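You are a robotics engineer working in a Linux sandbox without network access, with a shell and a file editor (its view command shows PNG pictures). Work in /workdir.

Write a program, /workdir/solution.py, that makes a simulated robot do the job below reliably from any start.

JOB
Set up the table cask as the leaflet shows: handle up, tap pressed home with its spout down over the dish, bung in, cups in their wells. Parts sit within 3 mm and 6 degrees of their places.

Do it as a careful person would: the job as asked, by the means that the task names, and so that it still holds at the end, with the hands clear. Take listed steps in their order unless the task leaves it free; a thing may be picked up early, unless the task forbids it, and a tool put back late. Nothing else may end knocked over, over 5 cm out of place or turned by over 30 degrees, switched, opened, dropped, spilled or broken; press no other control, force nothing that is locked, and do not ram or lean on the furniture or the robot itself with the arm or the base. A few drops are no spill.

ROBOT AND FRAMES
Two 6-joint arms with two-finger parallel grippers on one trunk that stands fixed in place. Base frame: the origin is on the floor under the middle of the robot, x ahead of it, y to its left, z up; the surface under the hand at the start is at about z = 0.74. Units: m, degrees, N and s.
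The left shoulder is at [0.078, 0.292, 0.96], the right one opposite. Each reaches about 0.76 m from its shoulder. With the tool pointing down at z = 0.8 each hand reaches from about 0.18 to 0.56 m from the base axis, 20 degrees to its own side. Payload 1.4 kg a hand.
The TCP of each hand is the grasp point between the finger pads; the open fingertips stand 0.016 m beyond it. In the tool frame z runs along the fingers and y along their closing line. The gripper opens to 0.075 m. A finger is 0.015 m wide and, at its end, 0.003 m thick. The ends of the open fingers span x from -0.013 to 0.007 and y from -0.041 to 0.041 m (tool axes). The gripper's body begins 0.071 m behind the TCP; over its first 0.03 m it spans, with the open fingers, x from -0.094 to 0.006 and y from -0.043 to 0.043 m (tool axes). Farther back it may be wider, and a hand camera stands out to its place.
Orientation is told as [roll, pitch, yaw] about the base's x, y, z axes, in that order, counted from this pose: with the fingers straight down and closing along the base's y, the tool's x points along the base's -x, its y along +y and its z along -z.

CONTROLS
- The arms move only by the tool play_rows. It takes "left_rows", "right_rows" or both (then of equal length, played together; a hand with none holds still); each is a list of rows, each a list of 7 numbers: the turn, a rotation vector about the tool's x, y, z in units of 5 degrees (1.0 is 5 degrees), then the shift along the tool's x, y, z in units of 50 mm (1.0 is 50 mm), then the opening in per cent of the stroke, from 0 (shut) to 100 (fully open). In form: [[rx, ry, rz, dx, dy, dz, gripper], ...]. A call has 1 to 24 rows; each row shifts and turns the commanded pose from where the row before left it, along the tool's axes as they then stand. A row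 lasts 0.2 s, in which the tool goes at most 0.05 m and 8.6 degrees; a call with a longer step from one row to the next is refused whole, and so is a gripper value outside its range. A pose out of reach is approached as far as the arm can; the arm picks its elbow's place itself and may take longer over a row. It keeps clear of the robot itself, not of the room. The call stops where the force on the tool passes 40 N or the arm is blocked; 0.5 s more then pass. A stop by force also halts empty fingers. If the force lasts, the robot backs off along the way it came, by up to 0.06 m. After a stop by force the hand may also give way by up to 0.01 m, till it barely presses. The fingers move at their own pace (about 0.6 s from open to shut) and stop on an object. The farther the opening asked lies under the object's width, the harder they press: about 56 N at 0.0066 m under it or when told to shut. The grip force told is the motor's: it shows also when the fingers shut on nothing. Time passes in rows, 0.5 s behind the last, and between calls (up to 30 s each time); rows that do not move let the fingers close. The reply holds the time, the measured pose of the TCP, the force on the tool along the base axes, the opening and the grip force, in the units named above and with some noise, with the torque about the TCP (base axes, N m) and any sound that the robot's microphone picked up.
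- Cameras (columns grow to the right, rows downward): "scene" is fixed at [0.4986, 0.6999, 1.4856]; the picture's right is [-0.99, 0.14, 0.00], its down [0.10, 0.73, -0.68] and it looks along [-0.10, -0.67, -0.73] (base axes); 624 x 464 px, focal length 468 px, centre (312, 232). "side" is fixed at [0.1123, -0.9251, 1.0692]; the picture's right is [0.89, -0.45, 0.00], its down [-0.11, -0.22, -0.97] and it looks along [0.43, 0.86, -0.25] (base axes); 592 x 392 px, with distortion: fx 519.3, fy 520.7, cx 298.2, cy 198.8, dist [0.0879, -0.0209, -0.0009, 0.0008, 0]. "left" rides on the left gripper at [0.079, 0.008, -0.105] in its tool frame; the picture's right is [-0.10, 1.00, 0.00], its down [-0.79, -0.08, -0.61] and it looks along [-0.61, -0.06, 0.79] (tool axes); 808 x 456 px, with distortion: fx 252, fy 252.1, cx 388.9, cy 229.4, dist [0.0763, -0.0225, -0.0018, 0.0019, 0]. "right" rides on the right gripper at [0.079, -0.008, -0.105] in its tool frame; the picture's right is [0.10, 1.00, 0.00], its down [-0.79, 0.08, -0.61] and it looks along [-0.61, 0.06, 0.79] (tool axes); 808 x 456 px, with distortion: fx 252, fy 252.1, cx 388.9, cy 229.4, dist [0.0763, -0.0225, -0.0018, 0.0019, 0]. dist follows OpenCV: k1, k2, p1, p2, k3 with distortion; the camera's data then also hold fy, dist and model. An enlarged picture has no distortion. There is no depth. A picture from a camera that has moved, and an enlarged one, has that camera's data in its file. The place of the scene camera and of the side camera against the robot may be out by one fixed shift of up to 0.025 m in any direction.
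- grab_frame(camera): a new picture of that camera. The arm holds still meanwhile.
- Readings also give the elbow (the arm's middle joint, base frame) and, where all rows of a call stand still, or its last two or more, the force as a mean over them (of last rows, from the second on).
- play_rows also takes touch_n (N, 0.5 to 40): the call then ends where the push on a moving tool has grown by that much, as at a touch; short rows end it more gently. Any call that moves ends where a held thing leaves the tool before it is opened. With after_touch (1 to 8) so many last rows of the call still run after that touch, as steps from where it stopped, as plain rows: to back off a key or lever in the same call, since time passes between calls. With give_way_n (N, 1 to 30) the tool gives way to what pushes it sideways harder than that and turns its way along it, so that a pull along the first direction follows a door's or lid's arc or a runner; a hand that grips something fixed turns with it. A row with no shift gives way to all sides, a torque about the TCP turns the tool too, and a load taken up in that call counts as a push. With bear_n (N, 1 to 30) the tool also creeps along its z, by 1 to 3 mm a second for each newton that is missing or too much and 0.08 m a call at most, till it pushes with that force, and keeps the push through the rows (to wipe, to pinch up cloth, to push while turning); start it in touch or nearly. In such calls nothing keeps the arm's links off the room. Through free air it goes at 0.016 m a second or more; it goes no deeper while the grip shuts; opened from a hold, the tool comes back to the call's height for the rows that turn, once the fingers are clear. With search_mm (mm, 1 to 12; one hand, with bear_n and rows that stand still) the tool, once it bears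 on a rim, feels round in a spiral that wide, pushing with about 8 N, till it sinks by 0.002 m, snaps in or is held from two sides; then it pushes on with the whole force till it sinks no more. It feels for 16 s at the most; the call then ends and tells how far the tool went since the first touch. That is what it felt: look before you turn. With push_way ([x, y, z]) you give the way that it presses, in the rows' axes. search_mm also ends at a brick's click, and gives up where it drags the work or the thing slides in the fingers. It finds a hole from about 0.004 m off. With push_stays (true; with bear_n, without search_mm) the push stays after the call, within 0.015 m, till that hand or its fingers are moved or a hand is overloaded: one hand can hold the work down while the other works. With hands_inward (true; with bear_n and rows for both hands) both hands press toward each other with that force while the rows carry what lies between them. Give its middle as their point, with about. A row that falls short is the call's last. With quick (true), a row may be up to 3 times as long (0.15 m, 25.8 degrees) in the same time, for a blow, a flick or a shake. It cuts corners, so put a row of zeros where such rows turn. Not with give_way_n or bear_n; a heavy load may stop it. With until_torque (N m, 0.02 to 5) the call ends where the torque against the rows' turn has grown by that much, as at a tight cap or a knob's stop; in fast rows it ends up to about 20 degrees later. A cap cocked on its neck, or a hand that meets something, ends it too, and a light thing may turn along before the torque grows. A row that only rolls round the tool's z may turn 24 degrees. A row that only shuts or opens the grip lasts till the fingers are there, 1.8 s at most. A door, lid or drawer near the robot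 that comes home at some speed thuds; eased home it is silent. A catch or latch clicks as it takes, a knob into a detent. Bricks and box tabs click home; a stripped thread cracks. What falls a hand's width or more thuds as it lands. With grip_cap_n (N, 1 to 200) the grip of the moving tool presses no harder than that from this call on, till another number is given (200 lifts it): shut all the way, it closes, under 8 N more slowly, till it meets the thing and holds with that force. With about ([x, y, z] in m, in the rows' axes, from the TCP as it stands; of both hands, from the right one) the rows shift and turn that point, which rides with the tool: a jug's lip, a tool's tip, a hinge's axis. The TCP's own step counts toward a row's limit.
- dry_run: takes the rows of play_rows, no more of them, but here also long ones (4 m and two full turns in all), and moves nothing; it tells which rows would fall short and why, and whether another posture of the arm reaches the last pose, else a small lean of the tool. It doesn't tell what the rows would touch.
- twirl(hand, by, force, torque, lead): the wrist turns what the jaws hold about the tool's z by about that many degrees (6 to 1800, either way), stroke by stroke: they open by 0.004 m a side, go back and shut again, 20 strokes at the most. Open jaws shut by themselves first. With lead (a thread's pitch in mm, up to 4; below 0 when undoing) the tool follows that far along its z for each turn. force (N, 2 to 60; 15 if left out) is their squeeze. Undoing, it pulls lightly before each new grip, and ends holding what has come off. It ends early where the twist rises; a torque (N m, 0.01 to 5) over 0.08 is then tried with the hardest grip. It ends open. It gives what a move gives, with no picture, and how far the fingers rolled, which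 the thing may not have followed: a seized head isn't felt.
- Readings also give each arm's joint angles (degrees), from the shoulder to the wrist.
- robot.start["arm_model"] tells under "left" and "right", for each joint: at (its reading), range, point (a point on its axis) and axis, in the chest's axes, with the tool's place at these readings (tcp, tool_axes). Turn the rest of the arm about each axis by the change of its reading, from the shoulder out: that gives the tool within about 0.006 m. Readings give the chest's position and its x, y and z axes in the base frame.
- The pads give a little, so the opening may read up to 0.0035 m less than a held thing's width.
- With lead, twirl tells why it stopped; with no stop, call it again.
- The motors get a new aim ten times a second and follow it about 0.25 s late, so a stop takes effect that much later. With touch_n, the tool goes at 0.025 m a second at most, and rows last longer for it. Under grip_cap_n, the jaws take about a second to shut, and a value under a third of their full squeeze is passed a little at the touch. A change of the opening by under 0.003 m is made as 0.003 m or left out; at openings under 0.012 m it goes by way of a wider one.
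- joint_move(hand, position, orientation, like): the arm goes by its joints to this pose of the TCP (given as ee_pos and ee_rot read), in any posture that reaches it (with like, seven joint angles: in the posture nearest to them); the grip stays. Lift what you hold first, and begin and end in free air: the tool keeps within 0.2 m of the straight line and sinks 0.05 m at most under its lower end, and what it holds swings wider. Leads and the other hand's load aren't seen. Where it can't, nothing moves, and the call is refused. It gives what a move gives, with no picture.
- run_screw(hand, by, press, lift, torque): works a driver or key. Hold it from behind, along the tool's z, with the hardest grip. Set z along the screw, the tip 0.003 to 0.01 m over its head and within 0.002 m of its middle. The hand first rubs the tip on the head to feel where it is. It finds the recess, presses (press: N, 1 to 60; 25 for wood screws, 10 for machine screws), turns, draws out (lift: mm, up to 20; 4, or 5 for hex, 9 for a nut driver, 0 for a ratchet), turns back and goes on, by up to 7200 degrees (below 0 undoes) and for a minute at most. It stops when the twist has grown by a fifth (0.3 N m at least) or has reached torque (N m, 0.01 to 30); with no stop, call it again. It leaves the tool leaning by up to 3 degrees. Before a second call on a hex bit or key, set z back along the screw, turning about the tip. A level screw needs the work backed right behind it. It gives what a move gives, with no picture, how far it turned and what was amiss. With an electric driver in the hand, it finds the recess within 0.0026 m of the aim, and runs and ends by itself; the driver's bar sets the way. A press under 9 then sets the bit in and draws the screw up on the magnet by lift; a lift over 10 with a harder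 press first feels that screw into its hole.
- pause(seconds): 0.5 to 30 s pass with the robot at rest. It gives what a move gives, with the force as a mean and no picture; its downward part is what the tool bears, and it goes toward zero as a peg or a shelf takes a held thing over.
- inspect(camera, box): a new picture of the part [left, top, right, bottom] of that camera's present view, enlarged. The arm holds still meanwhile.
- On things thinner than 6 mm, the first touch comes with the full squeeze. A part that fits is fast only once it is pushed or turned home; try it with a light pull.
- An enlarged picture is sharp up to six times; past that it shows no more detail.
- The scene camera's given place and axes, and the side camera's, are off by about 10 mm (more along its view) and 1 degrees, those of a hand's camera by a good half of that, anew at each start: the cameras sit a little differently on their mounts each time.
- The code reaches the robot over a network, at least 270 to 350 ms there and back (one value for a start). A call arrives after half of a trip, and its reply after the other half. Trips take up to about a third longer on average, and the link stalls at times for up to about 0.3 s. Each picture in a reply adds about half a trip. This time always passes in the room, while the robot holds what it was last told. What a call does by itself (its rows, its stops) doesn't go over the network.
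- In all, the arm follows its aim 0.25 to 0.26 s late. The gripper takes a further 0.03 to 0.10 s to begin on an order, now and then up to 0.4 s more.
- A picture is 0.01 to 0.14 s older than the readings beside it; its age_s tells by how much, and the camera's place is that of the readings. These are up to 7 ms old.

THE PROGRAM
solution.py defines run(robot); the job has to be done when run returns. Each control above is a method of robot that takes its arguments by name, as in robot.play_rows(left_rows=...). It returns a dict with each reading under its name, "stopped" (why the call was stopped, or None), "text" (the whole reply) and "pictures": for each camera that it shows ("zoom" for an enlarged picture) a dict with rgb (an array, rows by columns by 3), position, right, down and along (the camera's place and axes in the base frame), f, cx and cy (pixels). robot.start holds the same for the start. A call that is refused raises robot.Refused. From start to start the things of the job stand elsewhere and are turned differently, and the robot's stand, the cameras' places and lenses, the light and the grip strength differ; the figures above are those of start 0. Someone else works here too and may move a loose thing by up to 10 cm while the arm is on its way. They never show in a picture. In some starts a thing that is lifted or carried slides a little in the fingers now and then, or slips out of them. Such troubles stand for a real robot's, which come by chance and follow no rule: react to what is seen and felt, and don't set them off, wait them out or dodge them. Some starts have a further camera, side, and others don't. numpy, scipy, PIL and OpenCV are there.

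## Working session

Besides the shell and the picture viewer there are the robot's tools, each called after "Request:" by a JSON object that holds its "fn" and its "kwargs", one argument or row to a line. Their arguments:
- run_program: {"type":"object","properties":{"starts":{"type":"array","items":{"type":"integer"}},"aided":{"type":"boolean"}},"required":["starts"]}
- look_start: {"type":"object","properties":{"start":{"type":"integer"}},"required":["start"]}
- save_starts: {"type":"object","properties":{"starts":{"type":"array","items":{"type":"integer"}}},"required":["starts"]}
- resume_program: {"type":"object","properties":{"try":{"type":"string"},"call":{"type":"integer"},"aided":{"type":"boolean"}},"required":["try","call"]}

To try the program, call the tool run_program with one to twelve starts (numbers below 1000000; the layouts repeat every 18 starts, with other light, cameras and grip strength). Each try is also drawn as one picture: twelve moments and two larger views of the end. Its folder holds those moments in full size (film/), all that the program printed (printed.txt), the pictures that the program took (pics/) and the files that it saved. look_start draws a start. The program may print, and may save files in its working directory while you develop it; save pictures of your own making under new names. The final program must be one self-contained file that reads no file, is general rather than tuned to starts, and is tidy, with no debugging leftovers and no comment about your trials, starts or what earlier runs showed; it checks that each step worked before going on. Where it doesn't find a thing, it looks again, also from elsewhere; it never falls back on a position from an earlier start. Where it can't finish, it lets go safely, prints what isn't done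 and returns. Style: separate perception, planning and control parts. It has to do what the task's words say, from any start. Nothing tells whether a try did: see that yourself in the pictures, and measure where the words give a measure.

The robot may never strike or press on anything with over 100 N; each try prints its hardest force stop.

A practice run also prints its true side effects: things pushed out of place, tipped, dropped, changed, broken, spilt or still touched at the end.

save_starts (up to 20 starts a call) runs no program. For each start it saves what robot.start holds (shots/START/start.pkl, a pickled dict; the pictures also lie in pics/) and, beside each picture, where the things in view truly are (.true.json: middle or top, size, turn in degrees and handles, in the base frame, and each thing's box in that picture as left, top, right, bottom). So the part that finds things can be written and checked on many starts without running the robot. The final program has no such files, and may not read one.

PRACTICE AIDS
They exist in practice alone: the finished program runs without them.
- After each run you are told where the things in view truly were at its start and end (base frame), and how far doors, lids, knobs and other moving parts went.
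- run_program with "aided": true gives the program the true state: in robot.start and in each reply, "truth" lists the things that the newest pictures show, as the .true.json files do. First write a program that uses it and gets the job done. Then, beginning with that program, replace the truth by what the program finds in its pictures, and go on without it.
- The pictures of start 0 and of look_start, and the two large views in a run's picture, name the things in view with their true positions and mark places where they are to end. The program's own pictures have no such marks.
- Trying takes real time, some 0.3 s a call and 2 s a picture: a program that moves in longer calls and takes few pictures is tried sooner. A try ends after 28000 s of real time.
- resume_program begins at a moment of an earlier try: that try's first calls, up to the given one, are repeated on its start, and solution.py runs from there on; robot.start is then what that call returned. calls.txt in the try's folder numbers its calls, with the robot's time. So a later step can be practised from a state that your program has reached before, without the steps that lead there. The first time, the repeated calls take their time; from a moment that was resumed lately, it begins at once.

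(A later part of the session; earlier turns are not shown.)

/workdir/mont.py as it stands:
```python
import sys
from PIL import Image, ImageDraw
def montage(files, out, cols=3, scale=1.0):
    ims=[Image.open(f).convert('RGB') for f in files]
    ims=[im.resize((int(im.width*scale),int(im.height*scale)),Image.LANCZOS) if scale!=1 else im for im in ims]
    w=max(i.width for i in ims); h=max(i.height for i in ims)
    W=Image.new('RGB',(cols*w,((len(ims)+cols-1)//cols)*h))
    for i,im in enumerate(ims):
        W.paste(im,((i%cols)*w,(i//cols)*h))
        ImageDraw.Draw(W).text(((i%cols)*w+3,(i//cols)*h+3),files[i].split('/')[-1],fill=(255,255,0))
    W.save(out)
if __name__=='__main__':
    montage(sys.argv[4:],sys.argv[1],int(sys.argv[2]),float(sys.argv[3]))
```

View /workdir/runs/015_start5/film.png

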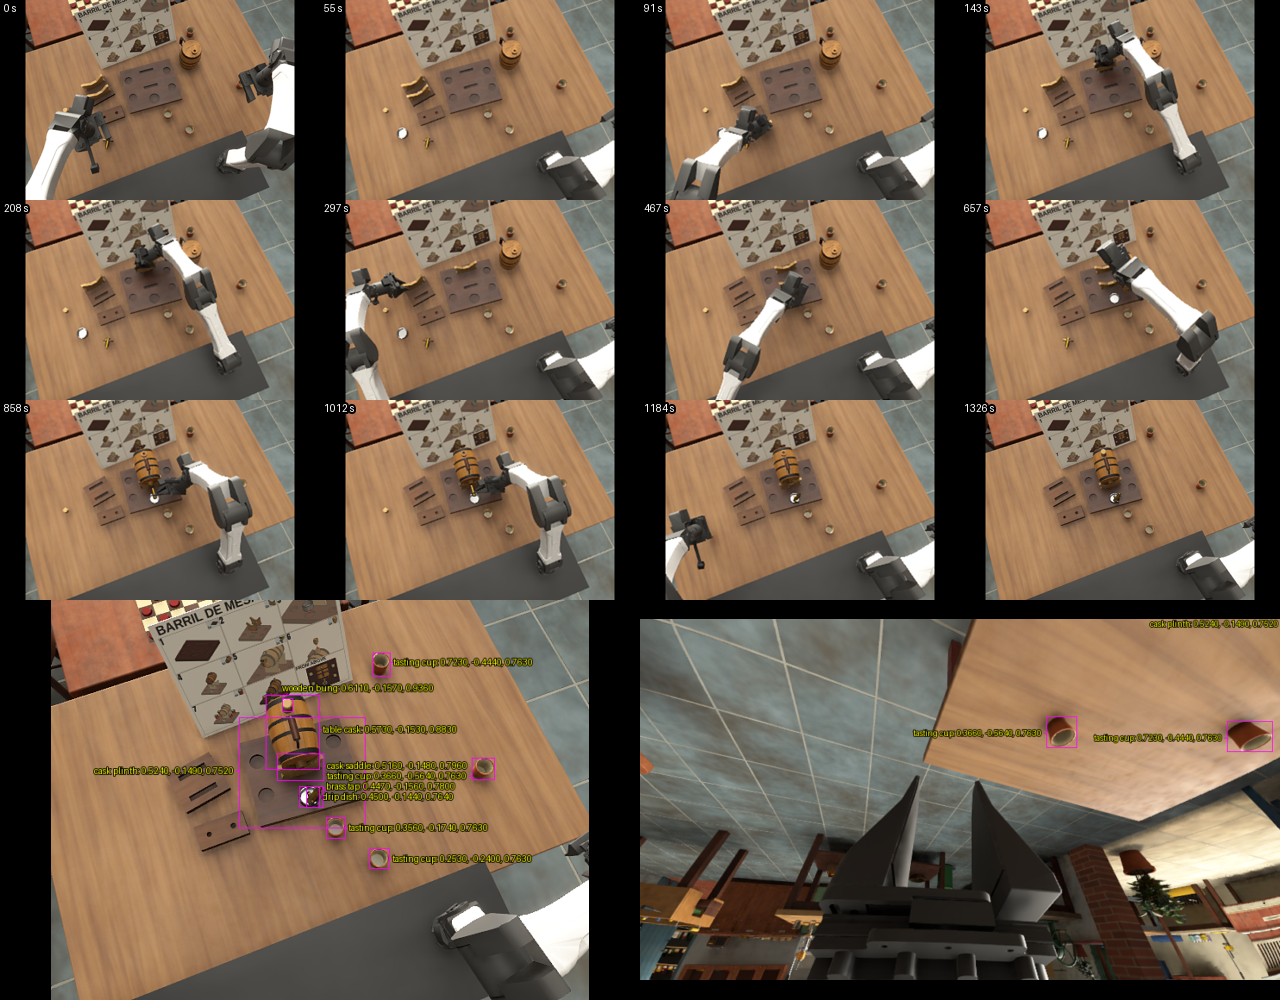

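```bash
cd /workdir; head -42 runs/015_start5/printed.txt; ls runs/015_start5/v*.jpg | tr '\n' ' ' | sed 's,runs/015_start5/,,g'; P=runs/015_start12/pics; python mont.py /tmp/m.png 3 0.8 $(ls $P/*zoom.png | tail -4) runs/015_start12/film/$(ls runs/015_start12/film | tail -1)
```

```text
chose (0.6197442732468798, 0.7950310559006211)
mount left True
mount right True
saddle left table 13.7 0.012 at [-5. -0. 35.] [ 0.5  -0.   -0.87]
   [21] cask mark 0.68 ['scene', 'side', 'left'] [0. 0. 0. 0. 0. 0.]
  width 0.0111 in hand vs plan [-1.2  0.2  0.8  0.1  0.   0.1] F [-0.4, -1.0, -2.9]
saddle right final 6.1 0.012 at [-36.   0.  57.] [-0.87  0.   -0.5 ]
  width 0.0111 in hand vs plan [-1.9 -0.4  0.8  0.1  0.5 -0.1] F [0.1, 0.2, -2.7]
saddle right final 2.8 0.0131 at [-38.  -0.  58.] [-0.87  0.   -0.49]
   line_up 3 rocks, miss 0.31 seen 3.06
   line_up 10 rocks, miss 0.82 seen 1.43
   line_up 2 rocks, miss 0.35 seen 0.45
   48 advanced [-0.1 -0.1  0.2  0.  -0.2  0.4] sd [0.5  0.46 0.45]
   51 pressed [ 0.6  0.6  1.7 -0.2 -0.1  0.1] sd [0.12 0.17 0.13]
   54 released [ 0.4 -0.3  0.3  0.   0.   0.2] sd [0.13 0.16 0.13]
saddle left final 5.7 0.012 at [-46.   0.  57.] [ 0.87  0.   -0.5 ]
  width 0.0111 in hand vs plan [ 0.5  0.2 -1.5 -0.1  0.1 -0.2] F [-2.0, -0.1, -4.2]
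saddle left final 2.1 0.0131 at [-46.   0.  56.] [ 0.86 -0.   -0.5 ]
   line_up 5 rocks, miss 0.32 seen 0.56
   67 advanced [-0.9 -0.5  4.4  1.1  0.3  0.3] sd [0.32 0.28 0.32]
   70 pressed [ 0.7 -0.5  1.2 -0.1 -0.2  0. ] sd [0.11 0.15 0.11]
   73 released [ 0.5 -0.6  0.3 -0.   0.   0.1] sd [0.11 0.15 0.12]
dish left final 6.0 0.048 at [ 4. -4. 26.] [-0.35  0.35 -0.87]
  width 0.0464 in hand vs plan [-0.4  0.5  0.5 -0.1 -0.1  0.1] F [-0.5, -0.8, -3.3]
dish left final 3.7 0.0484 at [ 3. -3. 27.] [-0.35  0.35 -0.87]
   line_up 10 rocks, miss 0.91 seen 1.49
   line_up 4 rocks, miss 0.49 seen 1.32
   line_up 9 rocks, miss 0.49 seen 0.62
   86 advanced [-0.2  1.5  6.2  0.   0.5  0.1] sd [0.29 0.3  0.32]
   88 pressed [-1.   0.4  1.8  0.3  0.1 -0. ] sd [0.14 0.22 0.13]
   90 released [-1.1  0.5  0.3 -0.  -0.  -0. ] sd [0.13 0.19 0.12]
cask right table 24.7 0.024 at [ -5. -21. 159.] [ 0.48  0.13 -0.87]
  width 0.0219 in hand vs plan [-0.4 -1.  -0.3 -0.1  0.2  6.8] F [-9.7, -0.2, -6.7]
cask right final 4.3 0.0156 at [ 0. 81. 87.] [ 0.   -0.42 -0.91]
  width 0.0154 in hand vs plan [ -0.4   4.   -1.3 -19.4  -0.9   8.3] F [-0.7, -0.7, -5.0]
cask right final 1.5 0.0174 at [-0. 85. 86.] [ 0.09 -0.69 -0.71]
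   line_up 9 rocks, miss 0.75 seen 1.49
   line_up 2 rocks, miss 0.47 seen 0.13
   116 advanced [ 0.4 -0.2 -0.6  0.8  0.4  0.1] sd [0.25 0.48 0.28]
   118 pressed [ 0.2 -0.  -0.2  0.7  0.2  0. ] sd [0.18 0.29 0.16]
   120 released [ 0.3 -0.1 -0.1  0.2 -0.  -0.1] sd [0.23 0.5  0.19]
tap right final 4.6 0.0043 at [15. 27. 28.] [-0.64 -0.77  0.  ]
v090.jpg v091.jpg v092.jpg v093.jpg v094.jpg v095.jpg v096.jpg v097.jpg v098.jpg v099.jpg v100.jpg v101.jpg v102.jpg v103.jpg v104.jpg v105.jpg v106.jpg v107.jpg v108.jpg v109.jpg v110.jpg v111.jpg v112.jpg v113.jpg v114.jpg v115.jpg v116.jpg v117.jpg v118.jpg v119.jpg v120.jpg v121.jpg v122.jpg v123.jpg v124.jpg v125.jpg v126.jpg v127.jpg v128.jpg v129.jpg v130.jpg v131.jpg v132.jpg v133.jpg v134.jpg v135.jpg v136.jpg v137.jpg v138.jpg v139.jpg v140.jpg v141.jpg v142.jpg v143.jpg v144.jpg v145.jpg v146.jpg v147.jpg v148.jpg v149.jpg v150.jpg v151.jpg v152.jpg v153.jpg v154.jpg v155.jpg v156.jpg v157.jpg v158.jpg v159.jpg v160.jpg v161.jpg v162.jpg v163.jpg v164.jpg v165.jpg v166.jpg v167.jpg v168.jpg v169.jpg v170.jpg v171.jpg v172.jpg v173.jpg v174.jpg v175.jpg v176.jpg 
```

```bash
cd /workdir; P=runs/015_start5; python mont.py /tmp/m2.png 3 0.8 $P/v127.jpg $P/v128.jpg $P/v129.jpg $P/v130.jpg $P/v131.jpg $P/v132.jpg $P/v137.jpg $P/v138.jpg $P/v148.jpg
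```

```text
(no output)
```

View /tmp/m2.png

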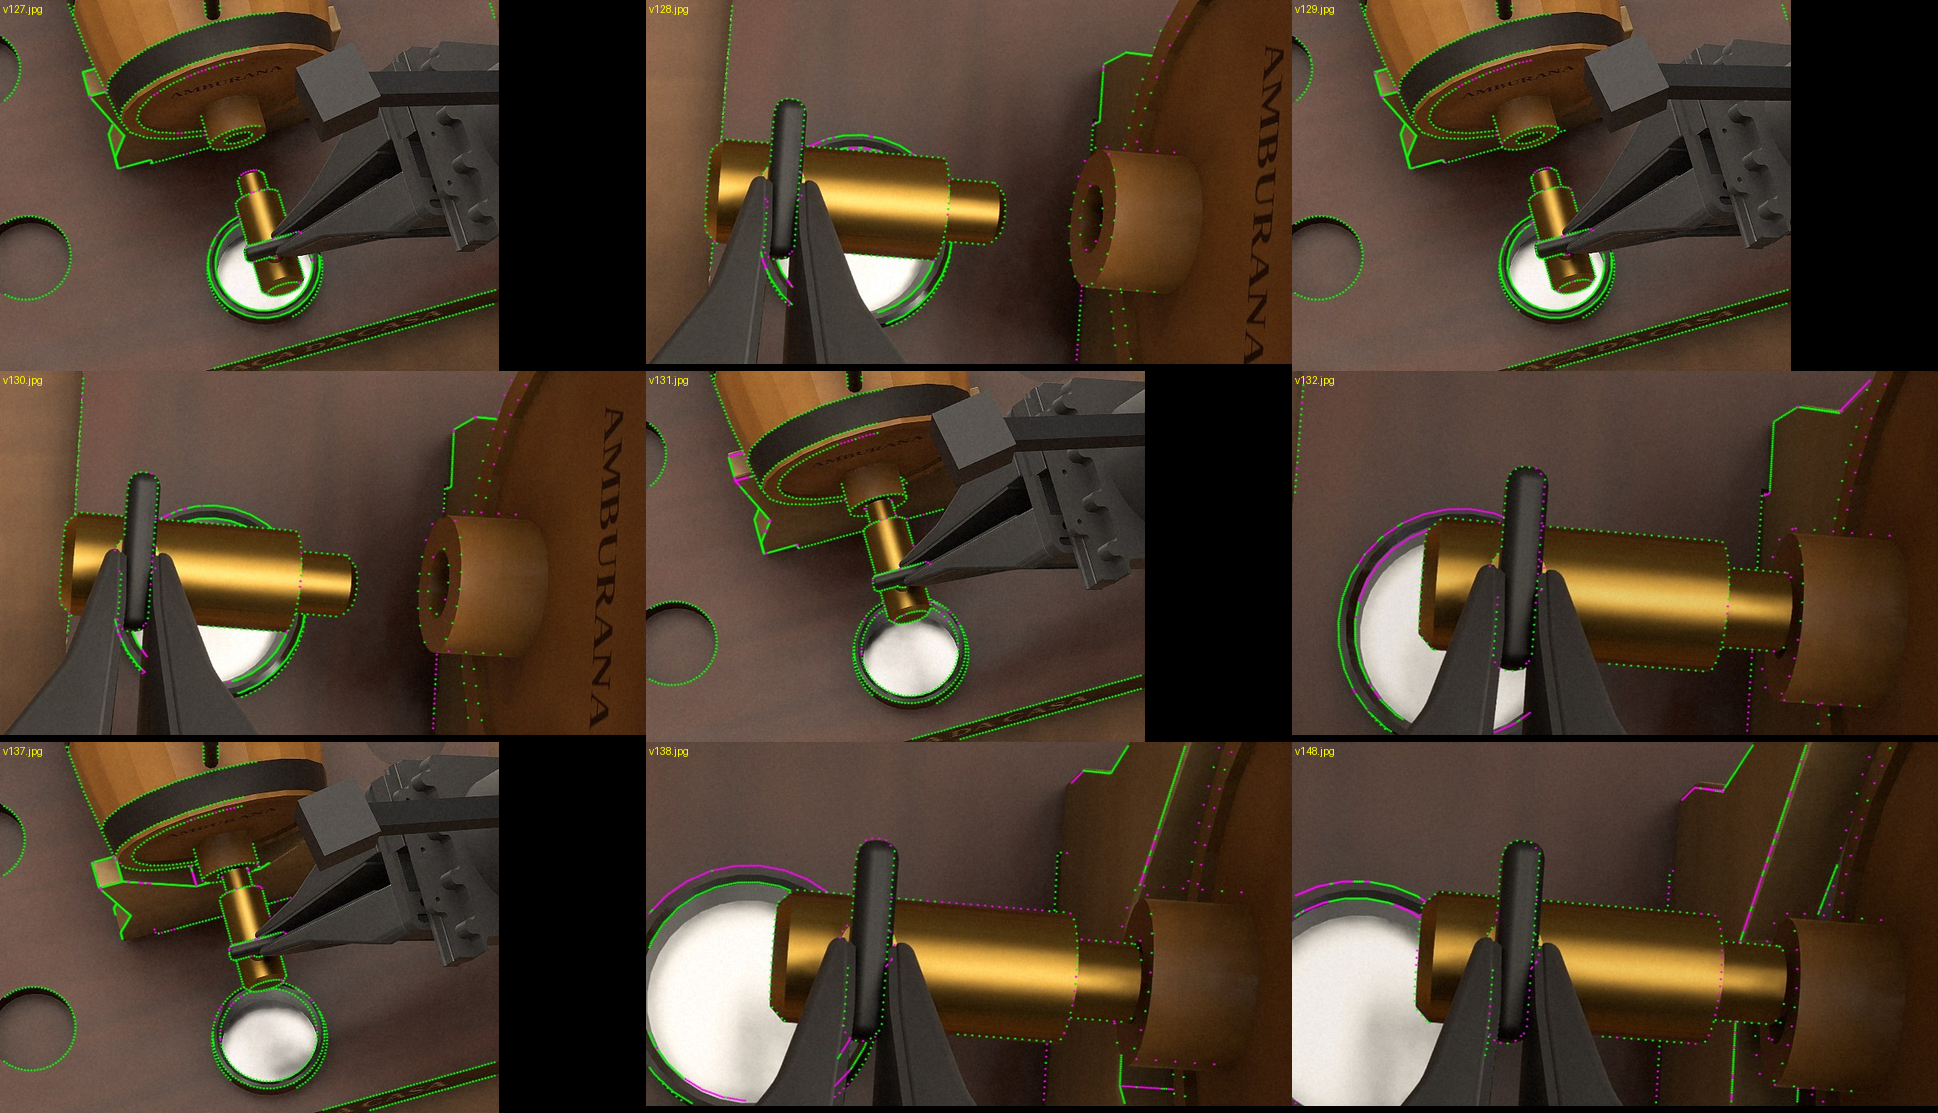

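View /tmp/m.png

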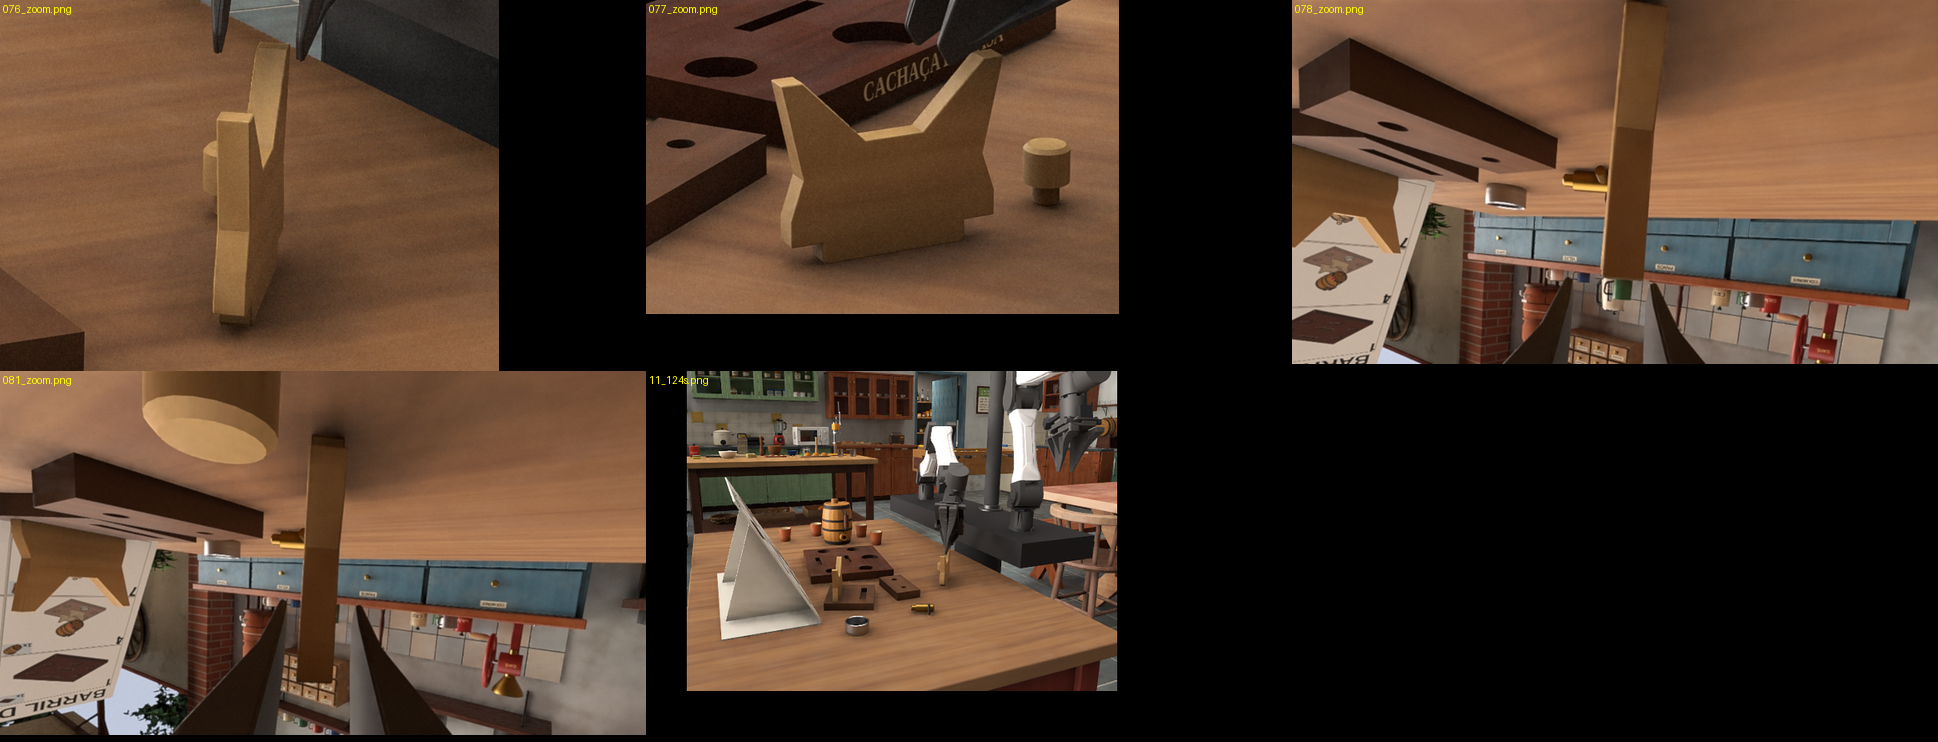

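```bash
cd /workdir; P=runs/015_start5; python mont.py /tmp/m2.png 4 0.72 $(for i in 094 095 096 097 098 099 100 101 102 103 104 105 106 107 108 109 110 111 112 113; do echo $P/v$i.jpg; done)
```

```text
(no output)
```

View /tmp/m2.png

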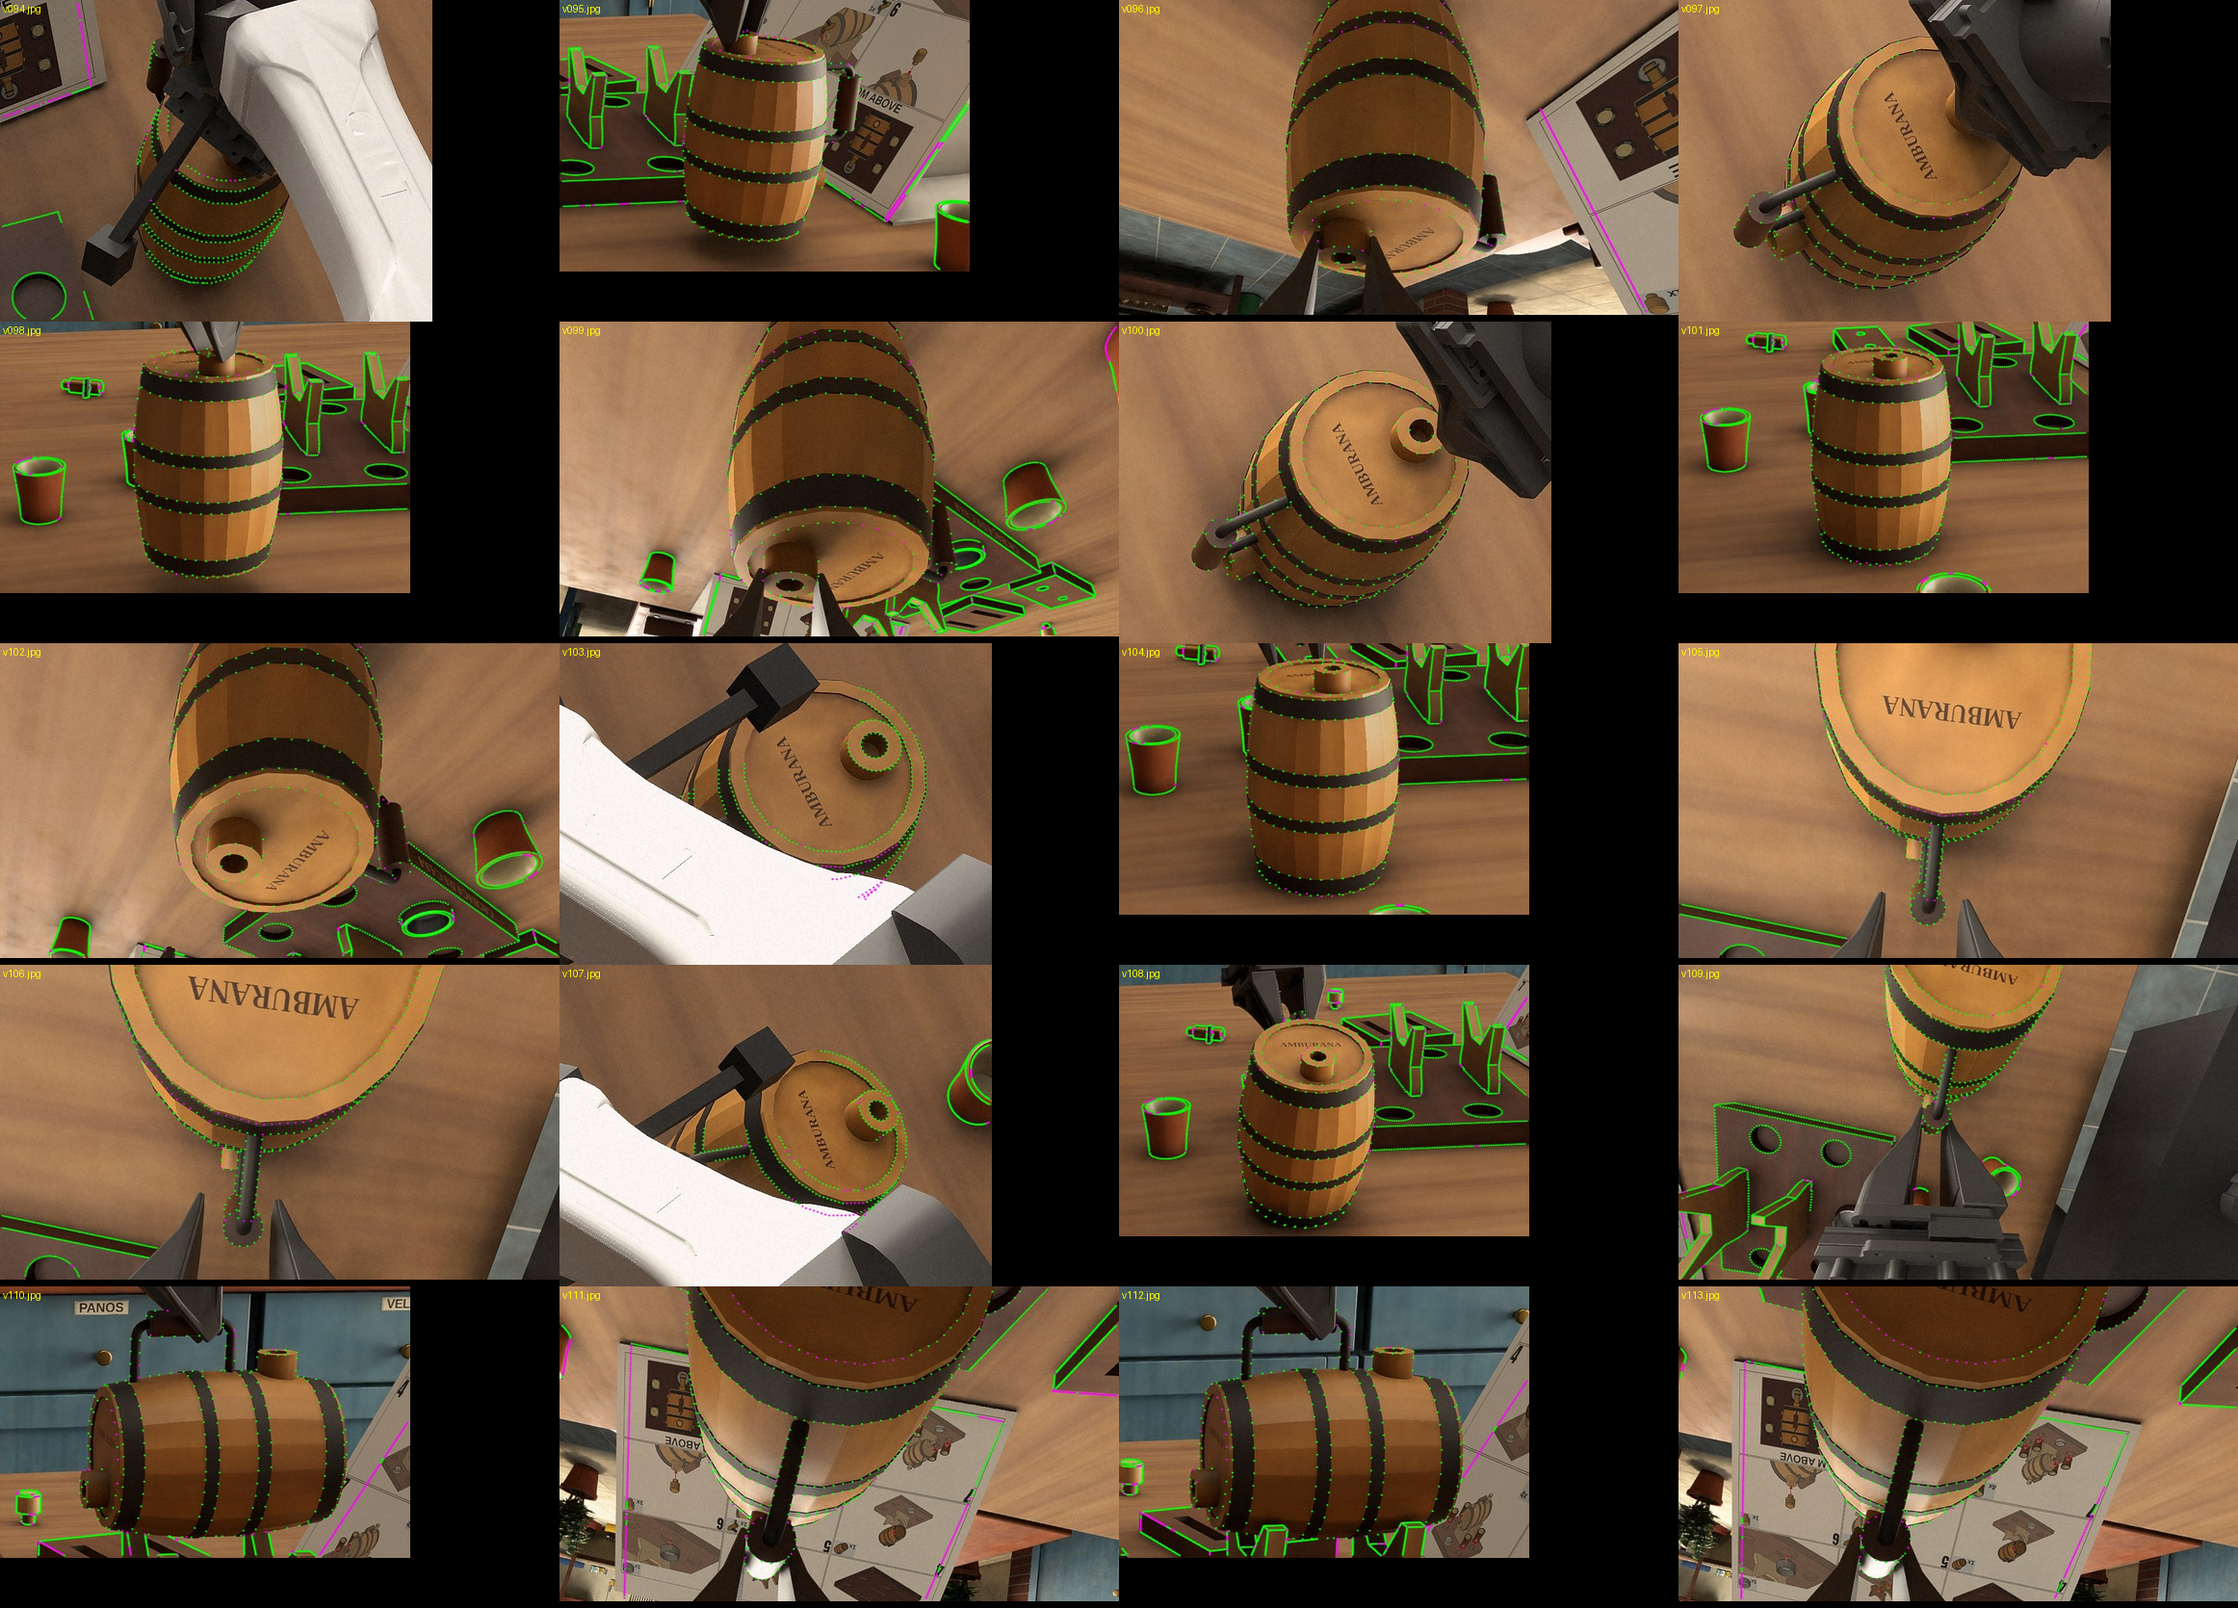

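```bash
cd /workdir; P=runs/015_start5; python mont.py /tmp/m2.png 2 1.5 $P/v110.jpg $P/v112.jpg $P/v116.jpg $P/v118.jpg
```

```text
(no output)
```

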